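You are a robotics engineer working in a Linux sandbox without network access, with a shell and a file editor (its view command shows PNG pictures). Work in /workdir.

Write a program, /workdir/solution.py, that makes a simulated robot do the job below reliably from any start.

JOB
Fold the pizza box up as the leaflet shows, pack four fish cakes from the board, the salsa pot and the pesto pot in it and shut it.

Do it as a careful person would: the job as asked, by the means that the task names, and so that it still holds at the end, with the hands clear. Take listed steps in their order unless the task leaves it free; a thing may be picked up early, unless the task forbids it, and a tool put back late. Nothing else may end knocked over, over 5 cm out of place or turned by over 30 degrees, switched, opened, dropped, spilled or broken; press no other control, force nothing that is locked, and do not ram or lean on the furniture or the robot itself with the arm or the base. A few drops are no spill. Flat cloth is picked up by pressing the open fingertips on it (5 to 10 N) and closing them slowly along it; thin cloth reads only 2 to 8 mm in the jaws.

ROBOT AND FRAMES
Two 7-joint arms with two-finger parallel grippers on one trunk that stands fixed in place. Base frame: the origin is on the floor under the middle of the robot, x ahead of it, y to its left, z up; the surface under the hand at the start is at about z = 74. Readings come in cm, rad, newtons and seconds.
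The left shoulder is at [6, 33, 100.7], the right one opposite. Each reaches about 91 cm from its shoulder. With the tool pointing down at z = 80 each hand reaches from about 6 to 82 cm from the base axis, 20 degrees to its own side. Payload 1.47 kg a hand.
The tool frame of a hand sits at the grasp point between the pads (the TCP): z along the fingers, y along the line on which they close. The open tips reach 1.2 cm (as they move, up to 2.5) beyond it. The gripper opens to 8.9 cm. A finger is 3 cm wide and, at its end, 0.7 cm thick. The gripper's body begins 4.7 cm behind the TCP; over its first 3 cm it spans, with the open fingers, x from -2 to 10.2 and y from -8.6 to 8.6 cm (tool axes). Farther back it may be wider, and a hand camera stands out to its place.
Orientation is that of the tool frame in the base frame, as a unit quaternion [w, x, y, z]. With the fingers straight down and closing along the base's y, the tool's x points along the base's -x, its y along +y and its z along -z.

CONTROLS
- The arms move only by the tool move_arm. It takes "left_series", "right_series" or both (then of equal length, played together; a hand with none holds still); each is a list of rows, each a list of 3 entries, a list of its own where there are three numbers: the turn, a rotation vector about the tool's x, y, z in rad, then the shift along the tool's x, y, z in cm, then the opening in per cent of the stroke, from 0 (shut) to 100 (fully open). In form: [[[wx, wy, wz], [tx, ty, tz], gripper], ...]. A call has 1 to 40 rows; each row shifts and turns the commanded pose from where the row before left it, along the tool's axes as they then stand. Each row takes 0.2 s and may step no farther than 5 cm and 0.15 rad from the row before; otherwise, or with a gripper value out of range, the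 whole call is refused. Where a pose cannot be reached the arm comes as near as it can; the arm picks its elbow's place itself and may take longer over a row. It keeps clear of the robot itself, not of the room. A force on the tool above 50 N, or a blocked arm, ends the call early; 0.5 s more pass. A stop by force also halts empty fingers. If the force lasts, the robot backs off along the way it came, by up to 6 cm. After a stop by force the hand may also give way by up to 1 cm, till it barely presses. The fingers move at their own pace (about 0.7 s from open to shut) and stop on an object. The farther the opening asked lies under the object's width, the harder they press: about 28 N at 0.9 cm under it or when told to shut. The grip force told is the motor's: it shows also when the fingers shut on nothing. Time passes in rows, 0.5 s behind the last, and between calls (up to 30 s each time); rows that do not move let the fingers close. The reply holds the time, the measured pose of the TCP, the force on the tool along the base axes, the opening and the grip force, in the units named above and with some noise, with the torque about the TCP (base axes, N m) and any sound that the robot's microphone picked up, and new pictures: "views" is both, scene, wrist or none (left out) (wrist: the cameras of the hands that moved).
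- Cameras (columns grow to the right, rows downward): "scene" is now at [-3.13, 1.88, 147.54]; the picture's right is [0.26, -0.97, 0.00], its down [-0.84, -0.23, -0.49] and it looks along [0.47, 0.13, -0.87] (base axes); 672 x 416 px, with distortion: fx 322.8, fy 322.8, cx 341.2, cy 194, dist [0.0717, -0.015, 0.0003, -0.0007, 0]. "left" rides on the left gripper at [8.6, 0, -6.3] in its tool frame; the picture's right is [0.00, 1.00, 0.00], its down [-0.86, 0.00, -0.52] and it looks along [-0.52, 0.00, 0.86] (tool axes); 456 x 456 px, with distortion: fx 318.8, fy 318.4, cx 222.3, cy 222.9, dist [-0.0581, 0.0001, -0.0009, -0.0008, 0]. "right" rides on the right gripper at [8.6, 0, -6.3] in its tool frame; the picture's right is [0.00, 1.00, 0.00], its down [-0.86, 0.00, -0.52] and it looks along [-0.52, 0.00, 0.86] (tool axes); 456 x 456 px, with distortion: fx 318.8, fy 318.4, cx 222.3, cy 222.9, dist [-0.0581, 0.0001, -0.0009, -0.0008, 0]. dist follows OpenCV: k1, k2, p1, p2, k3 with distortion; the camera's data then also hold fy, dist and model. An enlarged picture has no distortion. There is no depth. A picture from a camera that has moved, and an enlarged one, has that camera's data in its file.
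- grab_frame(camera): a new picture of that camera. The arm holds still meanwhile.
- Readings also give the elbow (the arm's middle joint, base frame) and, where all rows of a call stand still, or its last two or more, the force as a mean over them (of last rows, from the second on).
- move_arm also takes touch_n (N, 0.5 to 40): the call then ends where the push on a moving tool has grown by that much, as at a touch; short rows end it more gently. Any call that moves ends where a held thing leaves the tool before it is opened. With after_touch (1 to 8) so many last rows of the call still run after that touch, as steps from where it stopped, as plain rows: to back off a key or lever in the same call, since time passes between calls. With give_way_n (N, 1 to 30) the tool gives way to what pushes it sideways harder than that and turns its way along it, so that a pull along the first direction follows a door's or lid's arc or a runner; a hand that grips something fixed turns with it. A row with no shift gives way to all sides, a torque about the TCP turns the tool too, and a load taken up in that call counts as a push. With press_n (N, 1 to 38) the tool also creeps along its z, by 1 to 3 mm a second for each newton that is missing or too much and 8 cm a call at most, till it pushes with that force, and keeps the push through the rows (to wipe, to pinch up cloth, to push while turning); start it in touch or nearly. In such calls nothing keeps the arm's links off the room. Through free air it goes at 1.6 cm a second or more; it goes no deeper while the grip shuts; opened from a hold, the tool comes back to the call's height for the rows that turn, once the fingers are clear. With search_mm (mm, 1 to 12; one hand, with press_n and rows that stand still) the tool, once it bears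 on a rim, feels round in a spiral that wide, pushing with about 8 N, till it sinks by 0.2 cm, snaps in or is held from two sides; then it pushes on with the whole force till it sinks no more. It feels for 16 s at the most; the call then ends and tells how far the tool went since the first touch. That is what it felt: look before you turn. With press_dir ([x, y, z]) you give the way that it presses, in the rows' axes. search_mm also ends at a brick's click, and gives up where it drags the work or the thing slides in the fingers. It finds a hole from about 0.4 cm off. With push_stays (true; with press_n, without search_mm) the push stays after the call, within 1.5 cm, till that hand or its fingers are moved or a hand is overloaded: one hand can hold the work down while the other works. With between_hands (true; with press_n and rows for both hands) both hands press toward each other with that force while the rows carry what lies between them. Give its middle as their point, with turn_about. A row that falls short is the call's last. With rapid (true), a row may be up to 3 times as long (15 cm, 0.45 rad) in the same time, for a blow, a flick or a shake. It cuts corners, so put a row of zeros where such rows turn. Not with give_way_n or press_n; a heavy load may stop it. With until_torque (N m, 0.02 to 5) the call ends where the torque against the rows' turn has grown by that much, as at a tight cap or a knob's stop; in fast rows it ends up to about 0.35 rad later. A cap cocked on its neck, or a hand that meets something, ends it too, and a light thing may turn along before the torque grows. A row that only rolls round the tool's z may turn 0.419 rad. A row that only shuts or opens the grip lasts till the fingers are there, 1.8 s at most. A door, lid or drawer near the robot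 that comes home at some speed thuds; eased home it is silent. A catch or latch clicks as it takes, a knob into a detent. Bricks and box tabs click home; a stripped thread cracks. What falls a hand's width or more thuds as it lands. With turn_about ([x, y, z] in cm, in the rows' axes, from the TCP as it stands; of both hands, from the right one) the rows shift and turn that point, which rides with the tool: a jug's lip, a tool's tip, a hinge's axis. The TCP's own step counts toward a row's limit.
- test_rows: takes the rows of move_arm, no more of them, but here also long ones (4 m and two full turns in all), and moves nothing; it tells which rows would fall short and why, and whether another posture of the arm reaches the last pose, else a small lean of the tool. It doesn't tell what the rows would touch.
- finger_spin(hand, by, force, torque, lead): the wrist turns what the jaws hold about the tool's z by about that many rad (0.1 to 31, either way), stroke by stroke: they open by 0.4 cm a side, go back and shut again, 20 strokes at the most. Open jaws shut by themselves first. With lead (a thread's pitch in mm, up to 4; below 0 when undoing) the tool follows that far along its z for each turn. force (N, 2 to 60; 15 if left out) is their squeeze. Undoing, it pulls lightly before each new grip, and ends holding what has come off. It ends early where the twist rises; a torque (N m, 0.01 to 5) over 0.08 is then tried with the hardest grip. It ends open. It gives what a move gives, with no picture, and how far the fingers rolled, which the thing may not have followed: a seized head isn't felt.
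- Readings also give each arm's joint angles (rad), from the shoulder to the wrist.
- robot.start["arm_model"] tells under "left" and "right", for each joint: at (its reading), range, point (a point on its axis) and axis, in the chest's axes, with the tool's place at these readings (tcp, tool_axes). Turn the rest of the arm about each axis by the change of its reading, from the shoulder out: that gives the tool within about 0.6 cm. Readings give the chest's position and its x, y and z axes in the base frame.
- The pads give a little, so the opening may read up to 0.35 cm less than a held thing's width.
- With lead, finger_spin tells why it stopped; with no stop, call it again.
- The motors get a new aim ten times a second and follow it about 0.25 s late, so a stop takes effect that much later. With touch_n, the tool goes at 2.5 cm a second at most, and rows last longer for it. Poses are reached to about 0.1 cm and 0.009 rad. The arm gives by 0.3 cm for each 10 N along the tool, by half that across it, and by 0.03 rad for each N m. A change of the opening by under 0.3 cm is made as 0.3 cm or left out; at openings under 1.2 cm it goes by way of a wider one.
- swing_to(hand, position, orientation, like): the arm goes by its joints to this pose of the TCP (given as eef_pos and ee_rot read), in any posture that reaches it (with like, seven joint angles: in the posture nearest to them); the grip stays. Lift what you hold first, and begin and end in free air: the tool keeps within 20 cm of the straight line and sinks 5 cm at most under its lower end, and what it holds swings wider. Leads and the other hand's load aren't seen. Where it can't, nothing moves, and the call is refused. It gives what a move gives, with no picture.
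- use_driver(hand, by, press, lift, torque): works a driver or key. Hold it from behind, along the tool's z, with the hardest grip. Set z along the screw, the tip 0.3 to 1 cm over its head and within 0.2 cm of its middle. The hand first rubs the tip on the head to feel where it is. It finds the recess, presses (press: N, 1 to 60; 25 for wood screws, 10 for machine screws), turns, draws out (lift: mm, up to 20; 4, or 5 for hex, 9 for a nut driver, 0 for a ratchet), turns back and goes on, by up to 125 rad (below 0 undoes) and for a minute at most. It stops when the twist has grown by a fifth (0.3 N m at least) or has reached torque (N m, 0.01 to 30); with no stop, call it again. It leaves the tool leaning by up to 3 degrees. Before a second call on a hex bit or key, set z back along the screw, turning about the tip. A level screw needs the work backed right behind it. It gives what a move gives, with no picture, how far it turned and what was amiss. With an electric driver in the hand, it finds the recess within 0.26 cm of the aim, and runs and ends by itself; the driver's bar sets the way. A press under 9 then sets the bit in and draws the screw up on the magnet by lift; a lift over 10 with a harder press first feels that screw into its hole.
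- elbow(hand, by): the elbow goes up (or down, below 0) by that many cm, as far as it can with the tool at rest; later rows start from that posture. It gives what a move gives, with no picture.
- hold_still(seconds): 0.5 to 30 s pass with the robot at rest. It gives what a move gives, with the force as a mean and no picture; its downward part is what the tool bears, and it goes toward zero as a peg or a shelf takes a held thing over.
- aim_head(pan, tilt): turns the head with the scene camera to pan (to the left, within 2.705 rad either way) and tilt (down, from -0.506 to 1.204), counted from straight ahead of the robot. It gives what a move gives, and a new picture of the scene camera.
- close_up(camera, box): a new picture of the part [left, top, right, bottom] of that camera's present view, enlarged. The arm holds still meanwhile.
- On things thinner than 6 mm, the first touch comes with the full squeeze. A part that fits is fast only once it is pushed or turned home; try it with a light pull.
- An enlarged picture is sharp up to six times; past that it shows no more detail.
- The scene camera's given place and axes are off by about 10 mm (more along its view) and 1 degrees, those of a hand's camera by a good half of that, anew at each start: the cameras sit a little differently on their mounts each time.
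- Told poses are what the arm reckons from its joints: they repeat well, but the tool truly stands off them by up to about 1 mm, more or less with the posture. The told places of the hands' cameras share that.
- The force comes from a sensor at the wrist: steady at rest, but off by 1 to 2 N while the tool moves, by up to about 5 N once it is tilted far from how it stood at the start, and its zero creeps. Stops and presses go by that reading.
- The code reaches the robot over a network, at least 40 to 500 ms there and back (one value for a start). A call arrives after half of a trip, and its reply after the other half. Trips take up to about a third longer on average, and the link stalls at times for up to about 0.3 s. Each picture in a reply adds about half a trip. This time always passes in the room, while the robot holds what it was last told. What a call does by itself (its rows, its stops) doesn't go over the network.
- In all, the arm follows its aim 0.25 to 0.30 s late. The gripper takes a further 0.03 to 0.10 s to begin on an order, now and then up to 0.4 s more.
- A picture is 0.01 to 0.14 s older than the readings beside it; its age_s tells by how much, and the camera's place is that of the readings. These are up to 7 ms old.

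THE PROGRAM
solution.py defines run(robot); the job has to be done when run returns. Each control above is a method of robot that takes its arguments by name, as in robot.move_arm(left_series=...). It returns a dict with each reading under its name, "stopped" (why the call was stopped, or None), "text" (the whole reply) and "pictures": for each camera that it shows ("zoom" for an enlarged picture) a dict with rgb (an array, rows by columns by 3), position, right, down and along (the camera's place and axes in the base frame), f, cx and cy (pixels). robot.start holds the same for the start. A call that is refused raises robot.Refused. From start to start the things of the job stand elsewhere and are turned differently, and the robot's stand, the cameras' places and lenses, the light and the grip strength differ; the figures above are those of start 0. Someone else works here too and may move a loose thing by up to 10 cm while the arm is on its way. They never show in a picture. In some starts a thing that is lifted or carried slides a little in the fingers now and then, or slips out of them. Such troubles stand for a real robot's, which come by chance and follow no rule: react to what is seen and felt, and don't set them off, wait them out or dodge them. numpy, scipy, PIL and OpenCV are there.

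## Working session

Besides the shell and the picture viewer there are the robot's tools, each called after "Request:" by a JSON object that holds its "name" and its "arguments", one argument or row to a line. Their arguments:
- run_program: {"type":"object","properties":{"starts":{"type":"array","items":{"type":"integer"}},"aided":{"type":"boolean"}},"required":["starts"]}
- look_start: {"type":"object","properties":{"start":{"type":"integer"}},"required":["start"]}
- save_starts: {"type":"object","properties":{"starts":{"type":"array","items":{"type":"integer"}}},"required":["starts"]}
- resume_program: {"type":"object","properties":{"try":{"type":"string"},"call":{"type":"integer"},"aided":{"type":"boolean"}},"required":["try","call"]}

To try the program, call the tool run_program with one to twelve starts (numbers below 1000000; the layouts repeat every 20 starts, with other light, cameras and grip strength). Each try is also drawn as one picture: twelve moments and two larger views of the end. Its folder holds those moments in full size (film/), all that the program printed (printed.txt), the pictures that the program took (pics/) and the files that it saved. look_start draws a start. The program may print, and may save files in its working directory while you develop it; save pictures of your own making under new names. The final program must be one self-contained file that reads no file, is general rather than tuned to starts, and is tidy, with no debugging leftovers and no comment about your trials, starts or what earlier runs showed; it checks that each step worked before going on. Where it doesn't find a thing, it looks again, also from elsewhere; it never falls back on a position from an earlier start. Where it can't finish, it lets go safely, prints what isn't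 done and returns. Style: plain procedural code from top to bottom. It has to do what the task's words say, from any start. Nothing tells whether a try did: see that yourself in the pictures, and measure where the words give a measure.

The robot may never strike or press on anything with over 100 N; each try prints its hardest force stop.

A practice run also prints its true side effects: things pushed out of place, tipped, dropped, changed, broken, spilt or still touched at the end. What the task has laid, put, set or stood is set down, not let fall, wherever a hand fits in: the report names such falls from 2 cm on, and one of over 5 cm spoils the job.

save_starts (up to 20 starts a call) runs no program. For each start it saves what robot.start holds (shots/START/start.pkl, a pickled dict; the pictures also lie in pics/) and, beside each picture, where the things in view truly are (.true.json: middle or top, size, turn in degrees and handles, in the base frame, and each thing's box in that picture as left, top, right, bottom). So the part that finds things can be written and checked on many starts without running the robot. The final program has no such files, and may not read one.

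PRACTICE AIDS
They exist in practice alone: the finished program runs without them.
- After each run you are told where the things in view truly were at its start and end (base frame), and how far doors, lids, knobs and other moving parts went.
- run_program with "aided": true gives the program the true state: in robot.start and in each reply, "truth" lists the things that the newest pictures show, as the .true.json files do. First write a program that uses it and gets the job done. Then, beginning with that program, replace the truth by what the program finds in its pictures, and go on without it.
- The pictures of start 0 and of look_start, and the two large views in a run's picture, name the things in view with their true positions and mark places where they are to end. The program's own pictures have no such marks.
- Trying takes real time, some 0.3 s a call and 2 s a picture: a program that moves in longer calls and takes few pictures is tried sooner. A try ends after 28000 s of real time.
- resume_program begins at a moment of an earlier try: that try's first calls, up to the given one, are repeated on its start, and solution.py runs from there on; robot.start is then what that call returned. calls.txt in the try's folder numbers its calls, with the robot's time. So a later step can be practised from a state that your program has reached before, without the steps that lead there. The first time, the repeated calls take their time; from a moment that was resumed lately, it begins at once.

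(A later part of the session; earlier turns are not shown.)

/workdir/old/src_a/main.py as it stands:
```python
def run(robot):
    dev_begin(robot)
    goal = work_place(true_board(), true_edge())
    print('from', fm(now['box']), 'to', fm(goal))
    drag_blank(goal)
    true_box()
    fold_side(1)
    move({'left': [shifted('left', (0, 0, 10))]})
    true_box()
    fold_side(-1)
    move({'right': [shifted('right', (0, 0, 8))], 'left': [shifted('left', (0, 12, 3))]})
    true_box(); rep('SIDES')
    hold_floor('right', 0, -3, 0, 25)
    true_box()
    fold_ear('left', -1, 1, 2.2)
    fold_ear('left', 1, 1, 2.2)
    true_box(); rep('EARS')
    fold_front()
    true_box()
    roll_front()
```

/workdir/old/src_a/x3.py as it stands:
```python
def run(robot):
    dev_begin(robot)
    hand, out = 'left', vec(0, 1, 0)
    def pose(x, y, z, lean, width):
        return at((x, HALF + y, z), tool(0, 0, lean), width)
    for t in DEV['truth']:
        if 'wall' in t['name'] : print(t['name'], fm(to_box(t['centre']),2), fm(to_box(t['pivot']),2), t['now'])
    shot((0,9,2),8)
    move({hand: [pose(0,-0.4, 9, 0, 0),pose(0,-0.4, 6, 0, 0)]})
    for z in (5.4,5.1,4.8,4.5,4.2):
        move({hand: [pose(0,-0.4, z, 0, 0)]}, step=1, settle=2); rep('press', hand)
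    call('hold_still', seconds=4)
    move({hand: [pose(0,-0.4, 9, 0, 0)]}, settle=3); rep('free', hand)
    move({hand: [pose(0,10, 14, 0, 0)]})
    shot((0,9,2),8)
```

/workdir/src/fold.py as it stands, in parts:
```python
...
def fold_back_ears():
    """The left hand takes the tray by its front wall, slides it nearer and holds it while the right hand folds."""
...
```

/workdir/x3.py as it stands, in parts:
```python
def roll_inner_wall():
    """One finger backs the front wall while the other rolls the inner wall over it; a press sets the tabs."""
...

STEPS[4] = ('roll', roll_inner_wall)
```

```bash
cd /workdir && cat src/fold.py
```

```text
# ---------------------------------------------------------------- laying the blank out

def gap_to(polygon, points):
    """The least distance of the points from a polygon; below 0 where one lies inside."""
    contour = np.asarray(polygon, np.float32)
    return min(-cv2.pointPolygonTest(contour, (float(point[0]), float(point[1])), True) for point in points)


def clear_of_board(box, corners, gap):
    """The place `box`, shifted to the right until the area round these corners keeps `gap` from the board."""
    box = vec(*box)
    hull = cv2.convexHull(np.asarray(corners, np.float32)[:, :2].copy())[:, 0]
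    hull = np.column_stack([hull, np.zeros(len(hull))])
    while min(gap_to(now['board'], to_world(hull, box)), gap_to(to_world(hull, box)[:, :2], now['board'])) < gap:
        box[1] -= 0.5
    return box


def blank_place():
    """Square to the robot, near the table's edge, with room for a finger between the blank and the board."""
    corners = np.concatenate(slabs({}) + [vec((-2, 22.5, 0), (2, 22.5, 0))])
    return clear_of_board((max(now['edge'] + 17.5, 36), -14, 0), corners, 1.8)


def look_round(view):
    """Notes the board and the table's edge where the view shows them. True if both are known."""
    for name, found in (('board', find_board(view)), ('edge', find_table_edge(view))):
        if found is not None:
            now[name] = found
    return 'board' in now and 'edge' in now


def survey():
    """With the hands out of the way, finds the blank, the board and the table's edge."""
    travel({hand: (vec(36, 49 * OWN[hand] - 3, now['table'] + 26), tool(-90), STROKE) for hand in HANDS})
    for hand in HANDS:
        unwind(hand)
    for pan, tilt in ((0.0, 1.0), (0.25, 0.9), (-0.25, 1.1)):
        view = now['scene'] = view_of(call('aim_head', pan=pan, tilt=tilt)['pictures']['scene'], 'scene')
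        box, _, mounts, hits = fit_box([view], {}, rough_box(view, {}, vec(45, -15, 0), 35, 90), cameras=['scene'])
        if share(hits) > 0.7:
            now.update(box=box, mounts=mounts)
            if look_round(view):
                return
    raise Trouble('the blank, the board or the edge of the table was not found')


def press_down(spots, newtons, beside=None):
    """Presses shut fingers on the card at each hand's (x, y, axes), with a look at the box before and after.

    `beside` is a point and axes at which the other hand waits. Returns a function that gives a hand's pose."""
    def pose(hand, height, box=None):
        x, y, axes = spots[hand]
        touch = CARD + FINGER / 2 * abs(axes[2, 0]) + 0.6 * abs(axes[2, 1])
        return at((x, y, touch + height), axes, rear=rears.get(hand, 0), box=box)

    def in_place(height):
        look()
        return all(np.linalg.norm(beyond(hand, pose(hand, height))) < 1.6 for hand in spots)

    for attempt in range(5):
        rears = {}
        rears = {hand: least_rear(hand, pose(hand, 0), pose(hand, 8), reach=63.7) for hand in spots}
        goals = {hand: pose(hand, 8) for hand in spots}
        for hand in set(HANDS) - set(spots) if beside else ():
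            goals[hand] = at(*beside, rear=least_rear(hand, at(*beside)))
        travel(goals)
        if not in_place(8):
            continue
        heights = (4.5, 1.5, 0.6, 0.1, -0.3, -0.15 - 0.02 * newtons)
        move({hand: [pose(hand, height) for height in heights] for hand in spots}, settle=2)
        bear({hand: (0, 0, newtons) for hand in spots}, within=5)
        if all(force(hand)[2] > 0.6 * newtons for hand in spots) and in_place(0):
            return pose
        rise(9, *spots)
    raise Trouble('the card could not be held down')


def drag_blank():
    """Slides the flat blank to its place under the fingertips of both hands."""
    pose = press_down({'left': (0, 10, facing('left', 0, 18)), 'right': (2, -28, facing('right', 0, 18))}, 15)
    depth = {hand: now[hand][0][2] - pose(hand, 0)[0][2] for hand in HANDS}
    start, goal, corners = now['box'], blank_place(), np.concatenate(slabs({}))
    away = start - 1.5 * np.append(turn('z', start[2])[:2, 1], 0)
    count = int(max(np.linalg.norm((goal - away)[:2]) / 1.2, abs(goal[2] - away[2]) / 3)) + 2
    places = [start] + [clear_of_board(box, corners, 0.8) for box in np.linspace(away, goal, count)]
    move({hand: [pose(hand, depth[hand], box) for box in places] for hand in HANDS}, step=1.6, settle=2)
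    set_box(*goal)
    rise(9, *HANDS)


def calibrate():
    """Learns how the three cameras sit on their mounts, from views of the flat blank."""
    for attempt in range(3):
        hover = (0, 12, 22), facing('left')
        travel({'left': at(*hover, STROKE, rear=least_rear('left', at(*hover), least=21)),
                'right': at((0, -28, 24), facing('right'), STROKE)}, settle=2)
        look()
        views = [snap('left'), snap('right')]
        for point, camera in (((0, 7, 24), -90), ((2, -10, 24), 0), ((0, 0, 24), 90)):
            travel({'left': at((0, 38, 24), facing('left', 0, 18), STROKE), 'right': at(point, tool(camera), STROKE)}, settle=2)
            views.append(snap('right'))
        travel({'right': at((0, -34, 22), facing('right', 0, 18), STROKE)}, settle=2)
        views.append(enlarged(to_world(np.concatenate(slabs({}))), 4))
        box, _, mounts, hits = fit_box(views, {}, now['box'], cameras=list(now['mounts']))
        if share(hits) > 0.8:
            now.update(box=box, mounts=mounts)
            return look_round(snap('scene'))
    raise Trouble('the views of the blank do not agree')


def lay_out():
    survey()
    drag_blank()
    calibrate()
    for attempt in range(3):
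        x, y, yaw = now['box'] - blank_place()
        if -0.8 < x < 2 and -2 < y < 1 and abs(yaw) < 3:
            return
        drag_blank()
        look()
    raise Trouble('the blank would not slide into place')


# ---------------------------------------------------------------- folding the tray

def hold(hand, x, y, lean_x, lean=18, beside=None):
    """Holds the card down with shut fingers until that hand is moved again."""
    press_down({hand: (x, y, facing(hand, lean_x, lean))}, 31, beside)


def fold_panel(hand, name, wide, along, over):
    """Lifts a flat panel by its edge, folds it to `over` degrees and lets the crease set. The other hand holds."""
    out = vec(*PANELS[name][2], 0)
    hinge, jaws, rear = vec(*PANELS[name][1], 0) @ out, min(wide + 2.3, STROKE), 0

    def pose(reach, z, tilt=4.5, width=jaws):
        axes = facing(hand, out[0] * tilt) if out[0] else tool(0, 0, out[1] * tilt)
        return at(out * (hinge + reach) + along * np.abs(out[[1, 0, 2]]) + vec(0, 0, z), axes, width, out, rear)

    def arc(angle, radius, width=jaws):
        return pose(radius * cos(angle) + 0.15 * sin(angle), radius * sin(angle) - 0.15 * min(cos(angle), 0), 11, width)

    def loaded(newton_cm):
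        return force(hand) @ out > newton_cm / wide

    rear = least_rear(hand, pose(wide + 1, 8), pose(wide, 0), arc(over, wide, 2.5))
    travel({hand: pose(wide + 1, 8)})
    stroke, holding = 1.85, 33 if force(other(hand))[2] > 28.5 else None
    for push in range(14, 21):
        # One pad, just clear of the table, presses on the card's edge and takes it up by friction.
        move({hand: [pose(wide + 1, z) for z in (4, 2, 0.7, 0.2, -0.1)]}, settle=2)
        bear({hand: (None, None, 4.5)}, within=1.8)
        move({hand: [shifted(hand, -out * x) for x in (0.5, 0.9, 1.2, stroke)]}, settle=2)
        if force(hand) @ out < 3.5:
            move({hand: [pose(wide + 1, 1.5)]})
            stroke += 0.25
            continue
        bear({hand: [push * x if x else None for x in out[:2]] + [2], other(hand): (None, None, holding)}, within=3)
        hinge += beyond(hand, pose(wide, 0)) @ out
        reach = wide - beyond(hand, now[hand]) @ out
        move({hand: [pose(reach * cos(a) + 0.15 * sin(a), np.interp(a, (12, 36), (reach, wide - 0.4)) * sin(a))
                     for a in (12 / wide, 28 / wide, 12, 17, 23, 29, 36, 43)]}, settle=2)
        cracked = loaded(16)
        move({hand: [pose(0.87 * wide + 0.8, 0.5 * wide + 0.4), pose(wide + 1, 1.5)]})
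        if cracked:
            # The edge now stays a little off the table, and the fingertip gets under it.
            move({hand: [pose(wide + x, z, 11) for x, z in ((1, 1), (1, 0.25), (1, 0.2), (0.3, 0.2), (-0.1, 0.2), (-0.3, 0.25))]
                  + [arc(a, wide * r) for a, r in ((11, 0.9), (19, 0.87), (28, 0.83), (38, 0.79))]}, settle=2)
            if loaded(4):
                break
            move({hand: [arc(38, wide + 1)]})
    else:
        raise Trouble(f'the {name} would not come up')
    way = ((49, 0.76, 5.5), (61, 0.74, 5), (75, 0.72, 4), (90, 0.72, 3))
    move({hand: [arc(a, wide * r, width) for a, r, width in way if a <= over]}, settle=2)
    if not loaded(6):
        raise Trouble(f'the {name} slid off the finger')
    if over > 90:
        way, held = [arc(a, wide * 0.76 - 0.1, 2.5) for a in np.linspace(90, over, 7)[1:]], tip(other(hand))
        move({hand: way}, settle=2)
        for _ in range(2):
            move({hand: [shifted(hand, tip(other(hand)) - held - beyond(hand, way[-1]))]}, step=0.5, settle=6)
    call('hold_still', seconds=4)
    back = [(130, 3), (110, 4), (90, 5), (60, jaws), (40, jaws), (25, jaws)]
    move({hand: [arc(a, wide * 0.78, width) for a, width in back if over / 3 < a < over] + [pose(wide + 1, 4), pose(wide + 1, 8)]})
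    now['folds'][name] = 0.59 * over if over > 90 else 0.35 * over


def fold_ear(hand, side, end):
    """Sweeps an ear (end +1: front, -1: back) inward with one finger, while the other comes to back its side wall."""
    rear, lean_x = 0, 12 if side < 0 and hand == 'right' else 0

    def outer(x, z=0.7):
        return at((side * x, end * 13, z), facing(hand, side * 10), 5.5, (side, 0, 0), rear)

    def pose(x, y, width, z=2.0):
        return at((side * x, end * y, z), facing(hand, lean_x), width, (-side, 0, 0), rear)

    rear = least_rear(hand, outer(13, 8), outer(13), pose(12, 13, 0), pose(7.2, 7.2, 5))
    travel({hand: outer(13, 8)})
    move({hand: [outer(13, 1.5), outer(12.5), outer(11)]}, settle=1)
    # The first push is made at the ear's foot: higher up, it would lean the wall in and jam the ear on the card below.
    for attempt in range(3):
        if move({hand: [outer(7)]}, step=0.5, touch_n=7):
            break
        move({hand: [outer(11), outer(15), outer(18 + attempt, 2), outer(11)]}, step=1.5, settle=1)
    else:
        raise Trouble(f'the {ear(side, end)} is jammed')
    move({hand: [outer(9), outer(9, 6.5), pose(12, 13, 0, 6.5)]})
    sweep = ((12, 13, 0), (10, 13, 1), (7.6, 12.3, 4), (7.2, 10.8, 5), (7.2, 8.5, 5), (7.6, 7.2, 4.4))
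    move({hand: [pose(*point) for point in sweep]}, step=1.6)
    move({hand: [pose(9.8 - width, 7.2, width) for width in (2.6, 2.2)]}, settle=3)
    if end < 0:
        call('hold_still', seconds=3)
    move({hand: [pose(9.8 - width, 7.2, width) for width in (2.8, 3.6, 4.4, 5.2, 6, 6.8, 6.8)] + [pose(3, 7.2, 6.8, 9)]})
    now['folds'][ear(side, end)] = 83


def ears_out(hand, end):
    """The sides on which the hand's camera sees the ear of this end still standing out."""
    hover = (0, 11 * end, 14), facing(hand)
    travel({hand: at(*hover, STROKE, rear=least_rear(hand, at(*hover)))}, settle=2)
    view = snap(hand)
    return [side for side in (-end, end)
            if pick(view['warm'], project(view, to_world([(side * HALF, end * 12.2, 2.7)]))[0])[0] > 0.3]


def fold_ears(hand, end):
    sides = (-end, end)
    for attempt in range(3):
        for side in sides:
            fold_ear(hand, side, end)
        sides = ears_out(hand, end)
        if not sides:
            return
    raise Trouble(f'the {ear(sides[0], end)} does not stay in')


def fold_sides():
    for side, hand in ((1, 'right'), (-1, 'left')):
        along = 1.5 * OWN[hand]
        hold(other(hand), -4 * side, -along, -12 * side, beside=((12.5 * side, along, 9), facing(hand)))
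        fold_panel(hand, SIDES[side] + ' side', WALL, along, 146)
        now['folds'].update({ear(side, end): -14 for end in (1, -1)})
        rise(9, other(hand))


def fold_front_ears():
    hold('right', 0, -5.5, 0, beside=((-14, 14, 10), facing('left')))
    fold_ears('left', 1)


def fold_front_wall():
    rise(9, 'right')
    hold('right', 0, -2, 0, 24, beside=((0, 18, 10), tool(0)))
    fold_panel('left', 'front wall', 9.95, 0, 66)


def crease_wall_top():
    """Pinches the upright inner wall and bends the crease below it against the table, so that it rolls easily."""
    rear = 0

    def outer(y, z, lean, width):
        return at((0, HALF + y, z), tool(0, 0, lean), width, (0, 1, 0), rear)

    def pinch(wall, lean, width=0.0):
        """The pads reach down to the crease, so that the next one, close above it, is clamped and stays straight."""
        radius, gap = WALL - np.interp(wall, (0, 30, 90), (0.25, 0.4, 0)), np.interp(wall, (0, 60), (0.25, 0.1))
        crease = vec(0, HALF + radius * cos(wall), CARD / 2 + radius * sin(wall))
        return at(crease + gap * vec(0, sin(lean), cos(lean)), tool(0, 0, lean), width, rear=rear)

    look()
    rear = least_rear('left', pinch(0, -15), pinch(90, 0))
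    way = [outer(*point) for point in ((11, 8, 10, 6), (10.6, 3.5, 10, 6), (8, 4, 15, 5), (5, 5.4, 20, 4), (2.5, 6, 12, 3))]
    move({'left': way + [pinch(88, 2, width) for width in (2, 0.9, 0)]}, step=1.5, settle=3)
    move({'left': [pinch(wall, 0) for wall in range(80, -1, -10)] + [pinch(0, lean) for lean in (-5, -10, -15)]}, step=1, settle=2)
    call('hold_still', seconds=4)
    move({'left': [pinch(0, -12), pinch(15, -5), pinch(15, 0, 4), pinch(15, 0, 6), outer(8.5, 9, 5, 7)]}, step=1)


def roll_inner_wall():
    """One finger backs the front wall while the other rolls the inner wall over it; a press sets the tabs."""
    rear, clicks = 0, now['clicks']

    def pose(y, z, lean=0, width=0):
        return at((0, HALF + y, z), tool(0, 0, lean), width, (0, 1, 0), rear)

    def follow(points, **options):
        move({'left': [pose(*point) for point in points]}, **options)

    crease_wall_top()
    rear = least_rear('left', pose(0.2, 1, 0, 2.6), pose(1.2, 7, 0, 3))
    for attempt in range(4):
        follow([(8.5, 9, 45, 7), (8.5, 4, 45, 7)])
        follow([(6, 1.6, 42, 7), (4.5, 1.3, 42, 7), (3.9, 2.5, 44, 7), (3, 3.5, 46, 7), (1.8, 4.3, 48, 7), (0.3, 4.6, 52, 7)],
               step=1, settle=2)
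        follow([(0.3, 4.6, 52, 4.4)] * 2 + [(0.2, 3.1, 48, 4.4), (0.2, 2.2, 46, 4.9), (0.2, 1.6, 42, 5.05)], step=0.5, settle=2)
        follow([(0.2, 1.7, 28, 4.4), (0.2, 1.7, 14, 3.8), (0.2, 1.5, 3, 3.2), (0.2, 0.9, 0, 2.9)], step=0.5, settle=2)
        for squeeze in range(3):
            # The jaws rise while the tabs slide over the floor, and sink when these reach their slots.
            follow([(0.2, 1.1, 0, 2.3), (0.2, 1.3, 0, 1.9), (0.2, 1.6, 0, 1.5)], step=0.25, settle=3)
            follow([(0.2, 1, 0, 1.5), (-0.35, 0.6 + 0.5 * squeeze)], step=0.25, settle=4)
            if opening('left') < 1.15:
                break
            follow([(0.6, 1.7, 0, 2.1), (0.4, 1.4, 0, 2.4), (0.3, 0.9, 0, 2.5)], step=0.4, settle=1)
        follow([(1.2, 1.2, 0, 3)] * 3)
        follow([(1.2, 7, 0, 3), (-0.4, 7), (-0.4, 6)])
        follow([(-0.4, 4.5 - 0.15 * attempt)], step=0.4, settle=3)
        follow([(-0.4, 10)])
        if now['clicks'] >= clicks + 2:
            now['folds'].update(dict.fromkeys(LOCKED, 90))
            return
    raise Trouble('the tabs did not click into their slots')


def fold_back_ears():
    """The left hand takes the tray by its front wall, slides it nearer and holds it while the right hand folds."""
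    rear = 0

    def pose(z, width, box=None):
        return at((0, HALF - 0.35, z), tool(0), width, rear=rear, box=box)

    look()
    corners = vec((10.5, 10.5), (-10.5, 10.5), (-14, -37), (14, -37), (-3, 15), (3, 15))
    goal = clear_of_board((max(now['edge'] + 15.5, 43), -4, 0), corners, 1)
    rear = least_rear('left', pose(2.2, 0), pose(9, 4))
    travel({'left': pose(9, 4)})
    move({'left': [pose(2.2, 4), pose(2.2, 0.9)]})
    move({'left': [(*now['left'][:2], 0)]}, settle=2)
    if opening('left') < 0.4:
        raise Trouble('the front wall is not between the fingers')
    rise(9, 'right')
    move({'left': [(*pose(2.2, 0.9, goal)[:2], 0)]}, step=1.5, swing=0.05, settle=2)
    set_box(*goal)
    look()
    fold_ears('right', -1)
```

```bash
cd /workdir && cat src/pack.py src/lid.py src/main.py
```

```text
# ---------------------------------------------------------------- packing

SLOTS = [vec(x, y) for y in (-5.65, -0.3, 5.05) for x in (3.7, -3.7)]
SPARE_SLOTS = [vec(x, y) for y in np.arange(-6, 5.6, 0.5) for x in (3.7, -3.7, 2.4, -2.4, 1.2, -1.2, 0)]


def box_spot(place):
    return to_box((*place, 0))[:2]


def item_pose(spot, height, width, rear):
    """The left hand round an item whose foot is `height` over the table at `spot` in the box frame."""
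    return at((*spot, height + 0.35), facing('left'), width, rear=rear)


def look_down(kind, place):
    """Where the item near `place` is, seen by the left hand's camera from straight above it; None if it is gone."""
    for attempt in range(3):
        position, axes, width = item_pose(box_spot(place), 6, 6.6, 21)
        position[:2] += place - (position + axes @ (8.6, 0, -6.3))[:2]
        travel({'left': (position, axes, width)}, settle=2)
        spots = [spot for seen, spot, _ in find_items(snap('left'), place, 8) if seen == kind]
        spot = min(spots, key=lambda spot: np.linalg.norm(spot - place), default=None)
        if spot is None or np.linalg.norm(spot - place) < 1.3:
            return spot
        place = spot


def follow_box():
    """Looks whether the box has been moved. If not, its place is kept, so that the slots stay evenly spaced."""
    before = now['box']
    look()
    if np.linalg.norm((now['box'] - before) * (1, 1, 0.15)) < 0.9:
        now['box'] = before


def stand_back():
    travel({'left': at((0, 42, 22), facing('left', 0, 18), 6.6)})
    unwind('left')


def all_items():
    """The items in and round the box and on the board, seen from the head."""
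    corners = np.concatenate([to_world(slabs({})[0])[:, :2], now['board']])
    view = enlarged(np.column_stack([corners, np.full(len(corners), now['table'])]), 8)
    return find_items(view, (corners.min(axis=0) + corners.max(axis=0)) / 2, 40)


def room_at(spot, taken):
    """The gap that an item at `spot`, and the fingers beside it, keep from the items that are already packed."""
    apart = np.abs(np.reshape(taken, (-1, 2)) - spot)
    to_fingers = np.linalg.norm(np.maximum(apart - (4.2, 1.6), 0), axis=1) - 2.5
    return np.minimum(np.linalg.norm(apart, axis=1) - 5, to_fingers).min(initial=9)


def tighten(newtons):
    """Closes the left hand bit by bit until it presses that hard. False if it holds nothing."""
    while now['reply']['left_finger_force'] < newtons:
        if now['left'][2] < 4:
            return now['reply']['left_finger_force'] > 1.5
        move({'left': [shifted('left', (0, 0, 0), now['left'][2] - 0.32)]}, settle=3)
    return True


def carry(goal, taken, rear):
    """Carries the held item to `goal`, high only over the walls, and sets it down. False if it was lost."""
    for attempt in range(8):
        start, width = tip('left')[:2], now['left'][2]
        line = np.linspace(start, goal, int(np.linalg.norm(goal - start) / 1.2) + 2)
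        inside = 1.5 if all(room_at(spot, taken) > 0.25 for spot in line) else 3.3
        heights = np.interp(np.maximum(np.abs(line[:, 0]), line[:, 1]), (4.2, 5.4, 14.5, 18), (inside, 6, 6, BOARD + 0.9))
        way = list(zip(line, heights)) + [(goal, height) for height in (1.1, 0.6, CARD)]
        if move({'left': [item_pose(spot, height, width, rear) for spot, height in way]}, step=2, settle=2, carrying=True):
            return True
        if not tighten(1.5):
            break
    return False


def pack_item(kind, place, taken):
    """Takes an item to a free slot and notes that in `taken`. False if it was not found, not gripped or lost."""
    place = look_down(kind, place)
    if place is None:
        return False
    spot, inside = box_spot(place), np.abs(box_spot(place)).max() < HALF
    if inside and (abs(spot[0]) > 4.2 or abs(spot[1]) > 6 or room_at(spot, taken) < 0.5):
        taken.append(spot)
        return True
    slot = next((slot for slot in SLOTS + SPARE_SLOTS if room_at(slot, taken) > 0.3), None)
    if slot is None:
        raise Trouble(f'there is no room for the {kind}')
    foot, wide = (CARD, 5.9) if inside else (BOARD if gap_to(now['board'], [place]) < 0 else 0, 6.6)
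    rear = least_rear('left', item_pose(spot, 6, 5, 0), item_pose(slot, 6, 5, 0), least=15)
    move({'left': [item_pose(spot, height, wide, rear) for height in (6, foot + 3)]})
    gripped = move({'left': [item_pose(spot, foot, wide, rear)]}, step=0.5, touch_n=4)
    if gripped:
        move({'left': [item_pose(spot, foot, width, rear) for width in (5.3, 4.52 if kind == CAKE else 4.8)]}, settle=3)
        gripped = tighten(2.6)
    if gripped:
        follow_box()
        gripped = carry(slot, taken, rear)
    move({'left': [shifted('left', (0, 0, 0), max(5.6, now['left'][2]))]}, settle=2)
    rise(7, 'left')
    if gripped:
        taken.append(slot)
    return gripped


def pack():
    def near(place, spot):
        return np.linalg.norm(box_spot(place) - spot) < 2.6

    stand_back()
    look()
    taken = []
    for attempt in range(10):
        items = sorted(all_items(), key=lambda item: np.linalg.norm(box_spot(item[1])))
        waiting = [(kind, place) for kind, place, _ in items if not any(near(place, spot) for spot in taken)]
        if len(items) == len(CONTENTS):
            taken = [spot for spot in taken if any(near(place, spot) for _, place, _ in items)]
            if not waiting:
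                return
        for kind, place in waiting:
            if not pack_item(kind, place, taken):
                break
        stand_back()
        follow_box()
    raise Trouble('not everything is in the box')


# ---------------------------------------------------------------- folding the lid

def tipped(point, angle):
    """A point of the tray when that is tipped up by `angle` about the back crease."""
    pivot = vec(0, -HALF, CARD / 2)
    return pivot + turn('x', angle) @ (np.asarray(point, float) - pivot)


def fold_back_wall():
    """With the lid held flat, tips the tray up until the back wall stands square to its floor."""
    face, rear = HALF + 0.6, 0

    def pose(angle, outward):
        return at(tipped((0, face + outward, 3.6), angle), tool(0, 0, np.interp(angle, (0, 90), (42, 15))), rear=rear)

    travel({'right': at((2.5, -24, 14), facing('right', 25, 18))})
    unwind('right', 1)
    hold('right', 2.5, -24, 25)
    move({'left': [(*now['left'][:2], 4)] * 3})
    rise(10, 'left')
    look()
    rear = least_rear('left', pose(90, 0), pose(60, 0))
    travel({'left': at((0, face + 3, 10), tool(0, 0, 42), rear=rear)})
    move({'left': [pose(0, 2.5), pose(0, 0.5)]})
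    move({'left': [pose(0, -0.3)]}, step=0.5, settle=2)
    if not bear({'left': (None, 8, None)}, within=2):
        raise Trouble('the finger does not bear on the front wall')
    face += beyond('left', pose(0, 0))[1]
    move({'left': [pose(a, -0.35) for a in (3, 8, 15, 22, 30, 38, 45, 52, 60, 68, 75, 80, 85, 90)]}, step=1.5, settle=2)
    call('hold_still', seconds=5)
    move({'left': [pose(a, -0.3) for a in (82, 75, 68, 60, 52, 45, 38)]}, step=1.5, settle=2)
    move({'left': [pose(38, 0.4), pose(38, 4)]}, step=0.7, settle=2)
    now['folds']['floor'] = 35
    move({'left': [shifted('left', (0, 0, 3))]})


def set_tray_down():
    """The right hand takes the lid by its far wing and lets it rise until the tray stands on the table."""
    def pose(angle, width, back=0.0):
        axes = turn('x', -angle) @ tool(-90, 0, -15)
        return at(tipped((9.0, -21.5, 1.9), -angle) - axes[:, 2] * back, axes, width)

    travel({'right': pose(0, 4, 7)})
    move({'right': [pose(0, 4), pose(0, 0.9)]})
    move({'right': [(*now['right'][:2], 0)]}, settle=2)
    move({'left': [shifted('left', by) for by in ((0, 0, 5), (-4, 4, 11), (-4, 12, 20))]})
    travel({'left': at((0, 18, 22), facing('left', 0, 18))})
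    move({'right': [pose(a, 0) for a in (5, 10, 16, 22, 28, 34, 39)]}, step=1.2, settle=2)
    move({'right': [(*now['right'][:2], 3.5)] * 3})
    move({'right': [pose(39, 3.5, 8)]})
    move({'right': [shifted('right', (0, -15, 8))]})
    del now['folds']['floor']
    now['folds']['back wall'] = 38


def fold_wings_and_flap():
    travel({'left': at((-10, -6, 19), facing('left', -3, 10), 4)})
    look()
    fold_panel('left', 'near wing', 3.98, -24, 158)
    hold('left', -3.5, -20, -20, 32)
    rise(9, 'right')
    fold_panel('right', 'far wing', 3.98, -21.5, 158)
    move({'right': [shifted('right', (0, -10, 1))]})
    fold_panel('right', 'flap', 4.0, -2, 97)
    look()
    set_tray_down()


# ---------------------------------------------------------------- shutting the box

def lid_point(lid, radius, off):
    """A point `off` over the middle plane of the lid, when that is turned by `lid` degrees from upright."""
    return vec(0, -HALF, 4.95) + radius * vec(0, sin(lid), cos(lid)) + off * vec(0, -cos(lid), sin(lid))


def fold_lid_over():
    """The right hand folds the lid over and backs the box; the left tucks the flap in and presses the lid home."""
    def front(y, z, lean=50):
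        return at((0, y, z), tool(0, 0, lean))

    def on_flap(lid, flap, lean, off=0.0):
        point = lid_point(lid, 18.35, 0) + 2.5 * vec(0, sin(lid + flap), cos(lid + flap))
        point[1] -= np.interp(flap, (57, 80, 100), (0, 0.5, 0.7))
        return at(point + (0.2 + off) * vec(0, -cos(lid + flap), sin(lid + flap)), tool(0, 0, lean))

    def behind(point, lean, width=0.0):
        return at(point, tool(0, 0, -lean), width, (0, 1, 0))

    def astride(lid):
        """One fingertip on the lid, the other on the back wall."""
        top = lid_point(lid, 7.3 + (lid - 68) * 0.035, 0.2)
        return behind(top, np.degrees(np.arccos((top[1] + 9.85) / 8.3)), 8.3)

    rise(12, 'left')
    travel({'left': front(16, 12), 'right': behind((0, -42, 24), 50)})
    look()
    travel({'left': front(14, 10), 'right': behind((0, -42, 14), 50)})
    move({'left': [front(13, 4), front(10.3, 4)], 'right': [behind((0, -38, 3.2), 55)]}, step=3)
    move({'right': [behind((0, -23, 3.2), 58)]})
    move({'right': [behind(tipped((0, -HALF - 12, -0.4), -a), 62) for a in (35, 50, 62, 74, 83, 90)]}, step=1.5, settle=2)
    move({'right': [behind(lid_point(a, 7.3, 0.3), np.interp(a, (0, 30, 68), (62, 55, 18)))
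                    for a in (8, 16, 24, 32, 40, 48, 56, 62, 68)]}, step=1, swing=0.08, settle=2)
    move({'right': [behind(lid_point(68, 7.3, 0.2), 17, width) for width in (1.5, 3, 4.5, 6, 7.2, 8.3, 8.3)] + [astride(68)]},
         swing=0.07, settle=2)
    move({'left': [front(15, 5), front(15, 12), on_flap(68, 57, 50, 2)]})
    move({'left': [on_flap(68, flap, 55) for flap in (60, 75, 88, 100)]}, step=0.5, settle=2)
    move({'left': [on_flap(lid, 100, 58) for lid in (72, 76, 79)]}, step=0.5, settle=2)
    move({'right': [astride(77), astride(81)]}, step=0.6, swing=0.06, settle=2)
    move({'left': [shifted('left', (0, 2, 0.5))]}, step=0.6, settle=2)
    move({'left': [front(11, 10, 35), front(6, 10, 30), front(6, 7.5, 30)]})
    move({'left': [front(6, 5.25, 30)]}, step=0.4, settle=2)
    call('hold_still', seconds=5)
    move({'right': [shifted('right', (0, -0.5, 1.5)), shifted('right', (0, -4, 8))]}, step=1)
    move({'left': [front(6, 7, 30)]}, step=1)
    move({'left': [front(20, 18, 30)], 'right': [shifted('right', (0, -12, 6))]})


def shut_lid():
    shut = dict.fromkeys(now['folds'].keys() | {'lid'}, 90)
    for attempt in range(3):
        fold_lid_over()
        view = enlarged(to_world(np.concatenate(slabs(shut))), 8)
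        _, angles, _, hits = fit_box([view], shut, now['box'], ['back wall', 'lid'])
        if share(hits) > 0.75 and angles['back wall'] + angles['lid'] > 175:
            return
        now['folds'].update({'back wall': 53, 'lid': 54})
    raise Trouble('the lid does not stay shut')


# ---------------------------------------------------------------- the job

STEPS = [('lay the blank out', lay_out), ('fold the side walls up', fold_sides), ('fold the front ears in', fold_front_ears),
         ('fold the front wall up', fold_front_wall), ('roll the inner wall into its slots', roll_inner_wall),
         ('fold the back ears in', fold_back_ears), ('fold the back wall up', fold_back_wall),
         ('fold the wings and the flap in', fold_wings_and_flap), ('pack the box', pack), ('shut the box', shut_lid)]


def let_go():
    """Opens whatever grips and takes both hands up and apart, clear of the work."""
    try:
        for hand in HANDS:
            take_measured(hand)
        move({hand: [(*now[hand][:2], min(opening(hand) + 1.2, STROKE))] * 3 for hand in HANDS})
        move({hand: [shifted(hand, (0, 0, 6)), shifted(hand, (0, 10 * OWN[hand], 16))] for hand in HANDS}, step=2)
    except (Trouble, now['robot'].Refused) as trouble:
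        print(f'The hands could not be raised: {trouble}')


def run(robot):
    begin(robot)
    for number, (_, step) in enumerate(STEPS):
        try:
            step()
        except (Trouble, robot.Refused) as trouble:
            let_go()
            print(f'Stopped: {trouble}. Not done:', '; '.join(words for words, _ in STEPS[number:]))
            return
    print('The box is folded, packed and shut.')
```

```bash
cd /workdir && cat src/dev.py build.py; cat sum.py att.py
```

```text
# ---------------------------------------------------------------- DEV
import sys as _sys, pickle as _pickle, base64 as _b64, traceback as _tb
LOG = open('log.txt', 'w'); BRIEF = open('brief.txt', 'w')
DEV = {'n': 0, 'T': {}, 'A': {}, 'truth': []}
def fm(v, d=1): return '[' + ' '.join('%.*f' % (d, x) for x in np.ravel(v)) + ']'
def say(*a, loud=False):
    print(*a, file=BRIEF, flush=True)
    if loud: print(*a)
def note(r):
    for t in r.get('truth') or []:
        DEV['T'][t['name'].replace('pizza box ', '')] = t
        if 'now' in t: DEV['A'][''.join(w[0] for w in t['name'].split()[2:])] = t['now']
    if r.get('truth'): DEV['truth'] = r['truth']
def angles(every=False):
    A = DEV['A']; old = DEV.setdefault('shown', {})
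    out = ' '.join('%s=%.0f' % (k, v) for k, v in sorted(A.items()) if abs(v - (0 if every else old.get(k, 0))) > 1.5)
    old.update({k: v for k, v in A.items() if abs(v - old.get(k, 0)) > 1.5})
    return out
def box_error():
    t = DEV['T'].get('pizza box')
    if not t: return ''
    return 'box%s' % fm([*to_box(t['centre'])[:2], wrap(t['yaw'] - 180 - now['box'][2])], 2) + (' tilt%.0f' % t['tilt'] if t.get('tilt', 0) > 1 else '')
def where():
    f = _sys._getframe(1); names = []
    while f:
        n = f.f_code.co_name
        if n not in ('call', 'move', 'where', 'run', '<lambda>', 'wrapped', 'follow', 'dev_look', 'dev_move', 'dev_call', 'travel') and f.f_code.co_filename == _FILE: names.append('%s:%d' % (n, f.f_lineno))
        f = f.f_back
    return '<'.join(names[:2])
_FILE = _sys._getframe().f_code.co_filename
_call = call
def dev_call(control, **k):
    r = _call(control, **k); DEV['n'] += 1; note(r)
    print('#', DEV['n'], control, {a: b for a, b in k.items() if 'series' not in a}, {a: len(b) for a, b in k.items() if 'series' in a}, file=LOG); print(r['text'], file=LOG, flush=True)
    if 'left_eef_pos' in r:
        hs = [h for h in HANDS if h + '_series' in k] or HANDS
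        say(DEV['n'], 't%.0f' % r['time'], where(), *['%s%s F%s w%.1f g%.1f' % (h[0].upper(), fm(tip(h)), fm(force(h)), opening(h), r[h + '_finger_force']) for h in hs], angles())
    for l in r['text'].split('\n'):
        if 'short by' in l or 'heard' in l or ('stopped' in l and 'touch_n' not in k): say('  !', DEV['n'], where(), l[:150], loud='click' not in l and 'left the tool' not in l)
    return r
call = dev_call
_fit = fit_box
def fit_box(views, folds, box, loose=(), cameras=()):
    f = _fit(views, folds, box, loose, cameras); DEV['fit'] = f
    DEV['pics'] = DEV.get('pics', 0) + 1
    try:
        ims = []
        for v in views:
            im = np.clip(v['rgb'] * 200 * (1 - 0.3 * v['hidden'][..., None]), 0, 255).astype(np.uint8).copy()
            m = f[2][v['camera']]; smp, n, sc, e = match_outline(v, f[1], f[0], m, 0.3)
            if len(smp):
                px = project(v, to_world(sample_points(np.concatenate(slabs(f[1])), smp), f[0]), m)[0]
                for p, q, k in zip(px, e, sc): cv2.circle(im, (int(p[0] + .5), int(p[1] + .5)), 1, (0, 255, 0) if np.linalg.norm(p - q) / k < 0.22 else (255, 0, 0), -1)
            ims.append(cv2.resize(im, (int(im.shape[1] * 416 / im.shape[0]), 416)))
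        cv2.imwrite('fit%04d.jpg' % DEV['n'], np.concatenate(ims, 1)[..., ::-1])
    except Exception as e: say('draw', e)
    keep = now['box']; now['box'] = f[0]
    say('   fit', DEV['n'], where(), fm(f[0]), 'share %.2f/%d' % (share(f[3]), sum(map(len, f[3].values()))), box_error(), ' '.join('%s=%.0f(%d/%d)' % (''.join(w[0] for w in n.split()), f[1][n], f[3][n].sum(), len(f[3][n])) for n in loose))
    now['box'] = keep
    return f
_items = find_items
def find_items(view, middle, reach):
    it = _items(view, middle, reach)
    def err(k, p):
        c = [p - t['centre'][:2] for t in DEV['truth'] if t['name'] == k]
        return fm(min(c, key=np.linalg.norm), 2) if c else ''
    say('   items', DEV['n'], *['%s%s a%.1f e%s' % (k[0], fm(to_box((*p, 0))[:2]), a, err(k, p)) for k, p, a in it])
    return it
def hand_boxes(w):
    d = tip_depth(w); k = 5.3 + 3.3 * w / 8.89; B = []
    for s in (1, -1):
        for (y0, y1, z0, z1) in ((w / 2, w / 2 + .6, d - .9, d), (w / 2, w / 2 + 1.33, d - 4.05, d - .9), (w / 2, (w / 2 + 1.33 + k) / 2, d - 5.2, d - 3.6), (w / 4, k, -7.0, d - 5.2)):
            B.append(((-1.6, min(s * y0, s * y1), z0), (1.6, max(s * y0, s * y1), z1)))
    B += [((-2.2, -5.2, -7.7), (2.2, 5.2, -4.9)), ((-3.7, -5.2, -15), (3.7, 5.2, -7.7)), ((-6, -1.5, -12.5), (-3.3, 1.5, -8)), ((3, -.7, -10), (8, .7, -7)), ((7, -1.7, -9.5), (10.4, 1.7, -5)), ((-4.5, -4.5, -27), (4.5, 4.5, -15))]
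    return np.array(B)
_G = np.array([(a, b, c) for a in np.linspace(0, 1, 4) for b in np.linspace(0, 1, 4) for c in np.linspace(0, 1, 4) if {a, b, c} & {0, 1}])
def hand_points(wp):
    B = hand_boxes(wp[2]); return (B[:, None, 0] + _G[None] * (B[:, None, 1] - B[:, None, 0])).reshape(-1, 3) @ wp[1].T + wp[0]
def sdist(P, wp):
    B = hand_boxes(wp[2]); q = ((P - wp[0]) @ wp[1])[:, None]
    e = np.maximum(B[None, :, 0] - q, q - B[None, :, 1]); return np.linalg.norm(np.maximum(e, 0), axis=2) + np.minimum(e.max(2), 0)
def clear(a, b):
    if np.linalg.norm(a[0] - b[0]) > 30: return 20
    return min(sdist(hand_points(a), b).min(), sdist(hand_points(b), a).min())
_move = move
def dev_move(ways, **k):
    if ways:
        n = max(len(w) for w in ways.values()); worst = 99
        for i in sorted(set(list(range(0, n, max(1, n // 5))) + [n - 1])):
            worst = min(worst, clear(*[ways[h][min(i, len(ways[h]) - 1)] if h in ways else now[h] for h in HANDS]))
        if worst < 0.8: say('  ! hands %.1f apart in call %d' % (worst, DEV['n'] + 1), where())
    return _move(ways, **k)
move = dev_move
def shot(point, size=16):
    enlarged(to_world([point]), size)
def wrap_step(number, step):
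    def wrapped():
        state = {k: v for k, v in now.items() if k not in ('robot', 'reply')}
        if 'scene' in state: state['scene'] = {k: v for k, v in state['scene'].items() if np.size(v) < 50}
        _pickle.dump((DEV['n'], state, DEV['A']), open('state%d.pkl' % number, 'wb'))
        say('== step', number, step.__name__, 'call', DEV['n'])
        try: step()
        except Exception:
            say('FAILED at', DEV['n'], step.__name__, box_error(), angles(True), loud=True); say(_tb.format_exc()[-700:])
            if 'scene' in now: shot((0, -8, 3), 22)
            raise
        say('== done', number, 't%.0f' % now['reply']['time'], fm(now['box']), box_error(), angles(True))
        if number == STOP: raise SystemExit
    return wrapped
RESUME, FIRST, STOP, AT = None, 0, 99, None
#SETTINGS
STEPS = [(w, wrap_step(i, s)) for i, (w, s) in enumerate(STEPS)][FIRST:]
_begin = begin
def begin(robot):
    _begin(robot); note(robot.start)
    if RESUME:
        DEV['n'], state, A = min((_pickle.loads(_b64.b64decode(b)) for b in RESUME), key=lambda s: sum(np.linalg.norm(s[1][h][0] - now[h][0]) for h in HANDS)); now.update(state); DEV['A'] = dict(A, **DEV['A'])
        if AT:
            DEV['n'] = AT
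            for h in HANDS: now[h] = (*measured(h), min(opening(h), STROKE))
_run = run
def run(robot):
    try: _run(robot)
    except SystemExit: pass
    print('t%.0f' % now['reply']['time'], DEV['n'], angles(True))
"""build.py [final] | [stop=N] [from=RUN:STEP] [extra=file]"""
import sys,glob,base64,pickle,py_compile
a=dict(x.split('=') if '=' in x else (x,1) for x in sys.argv[1:])
s=''.join(open('src/%s.py'%n).read() for n in 'core vision fold pack lid main'.split())
if 'final' not in a:
    st=''
    if 'from' in a:
        rs,k=a['from'].split(':'); B=[]
        for r in rs.split(','):
            d=(glob.glob('runs/%s'%r) or sorted(glob.glob('runs/%s*'%r)))[-1]; b=open('%s/state%s.pkl'%(d,k),'rb').read()
            B.append(base64.b64encode(b).decode()); print('resume',d,'call',pickle.loads(b)[0])
        st+='RESUME, FIRST = %r, %s\n'%(B,k)
    if 'at' in a: st+='AT = %s\n'%a['at']
    if 'stop' in a: st+='STOP = %s\n'%a['stop']
    if 'extra' in a: st+=open(a['extra']).read()
    s+=open('src/dev.py').read().replace('#SETTINGS',st)
open('solution.py','w').write(s); py_compile.compile('solution.py',doraise=True)
import sys,glob,re,collections
for d in sorted(glob.glob('runs/%s_*'%sys.argv[1])):
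    L=open(d+'/brief.txt').read().split('\n'); st=[int(l.split()[-1]) for l in L if l.startswith('== step')]
    last=max(int(l.split()[0]) for l in L if re.match(r'\d+ t',l))
    ev=collections.Counter(re.sub(r':\d+','',l.split()[2].split('<')[0])+':'+('left' if 'left the tool' in l else 'click' if 'click' in l else l[20:][-60:]) for l in L if l.startswith('  ! ') and 'hands' not in l)
    sh=[float(re.search(r'share ([\d.]+)',l).group(1)) for l in L if l.startswith('   fit')]
    print(d[5:],'calls',[b-a for a,b in zip(st,st[1:]+[last])],'minshare',sorted(sh)[:3],dict(ev))
import sys,glob,re
for d in sum([sorted(glob.glob('runs/%s*'%a)) for a in sys.argv[1:]],[]):
    src=open(d+'/solution.py').read().split('\n')
    ln=lambda t:[i+1 for i,l in enumerate(src) if t in l][0]
    a,b,c=ln('(4, 2, 0.7, 0.2, -0.1)'),ln('travel({hand: pose(wide + 1, 8)})'),ln('(0.5, 0.9, 1.2, stroke)')
    out=[]
    for l in open(d+'/brief.txt'):
        m=re.match(r'\d+ t\d+ fold_panel:(\d+)',l)
        if m and int(m.group(1))==b: out.append(0)
        if m and int(m.group(1))==a: out[-1]+=1
    print(d[5:],out)
```

```bash
cd /workdir && python3 - <<'E'
s=open('src/fold.py').read()
x=open('x3.py').read().split("\n\n\nSTEPS[4]")[0]
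a=s.index('def roll_inner_wall():'); b=s.index('\n\n\ndef fold_back_ears():')
s=s[:a]+x+s[b:]
open('src/fold.py','w').write(s)
E
python3 build.py && grep -h "share 0.7" runs/088*/brief.txt | cut -c1-190 | head -30; ls runs | tail -12
```

```text
   fit 78 fit_box:1306<look:568 [37.7 -14.8 -2.7] share 0.76/95 box[0.03 -0.04 -0.31] fs=89(12/12) ffe=-14(0/0) fbe=-14(0/0) ns=81(26/26) nfe=-14(0/0) nbe=-11(10/10)
   fit 159 fit_box:1306<look:568 [37.4 -14.7 -2.3] share 0.70/109 box[0.05 -0.06 0.28] fbe=-14(0/0) nbe=-12(9/9)
   fit 160 fit_box:1306<look:568 [37.4 -14.8 -2.4] share 0.76/108 box[0.02 -0.01 0.36] fbe=-14(0/0) nbe=-11(9/9)
   fit 3 fit_box:1306<survey:659 [42.6 -14.9 -25.0] share 0.78/249 box[-0.41 0.57 1.03] 
   fit 5 fit_box:1306<look:568 [42.6 -15.0 -25.0] share 0.76/182 box[-0.39 0.66 1.03] 
   fit 11 fit_box:1306<look:568 [42.6 -15.0 -25.0] share 0.72/179 box[-0.42 0.67 0.99] 
   fit 3 fit_box:1306<survey:659 [44.0 -10.7 -17.6] share 0.73/249 box[0.06 1.03 1.59] 
   fit 8 fit_box:1306<look:568 [44.0 -10.8 -17.6] share 0.75/170 box[0.17 1.16 1.59] 
   fit 5 fit_box:1306<look:568 [38.0 -19.5 5.4] share 0.77/203 box[1.43 -0.19 0.61] 
   fit 8 fit_box:1306<look:568 [38.0 -19.6 5.4] share 0.72/200 box[1.42 -0.25 0.58] 
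   fit 88 fit_box:1306<look:568 [37.4 -15.6 -3.7] share 0.79/94 box[-0.00 -0.13 -0.34] fs=87(11/11) ffe=-14(0/0) fbe=-14(0/0) ns=82(26/26) nfe=-14(0/0) nbe=-11(10/10)
084_start1
085_start4
086_start6
087_start4
088_start21
088_start23
088_start25
088_start27
088_start29
088_start30
089_start23
090_start21
```

```bash
cd /workdir && grep -l "share 0.70" runs/088*/brief.txt; grep -l "share 0.73/249" runs/088*/brief.txt; grep -l "share 0.72/200" runs/088*/brief.txt; python3 - <<'E'
import cv2,glob,numpy as np,re
ims=[]
for d in sorted(glob.glob('runs/088*')):
    for l in open(d+'/brief.txt'):
        m=re.match(r'   fit (\d+) .*share (0.7[0-3])',l)
        if m:
            im=cv2.imread('%s/fit%04d.jpg'%(d,int(m.group(1)))); print(d,m.group(1),m.group(2),im.shape); ims.append(cv2.resize(im,(672,int(im.shape[0]*672/im.shape[1]))))
h=max(i.shape[0] for i in ims); ims=[np.pad(i,((0,h-i.shape[0]),(0,0),(0,0))) for i in ims]
cv2.imwrite('pics/m.png',np.vstack([np.hstack(ims[:2]),np.hstack(ims[2:4])]))
E
```

```text
runs/088_start23/brief.txt
runs/088_start27/brief.txt
runs/088_start29/brief.txt
runs/088_start23 159 0.70 (416, 672, 3)
runs/088_start25 11 0.72 (416, 672, 3)
runs/088_start27 3 0.73 (416, 672, 3)
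runs/088_start29 8 0.72 (416, 672, 3)
```

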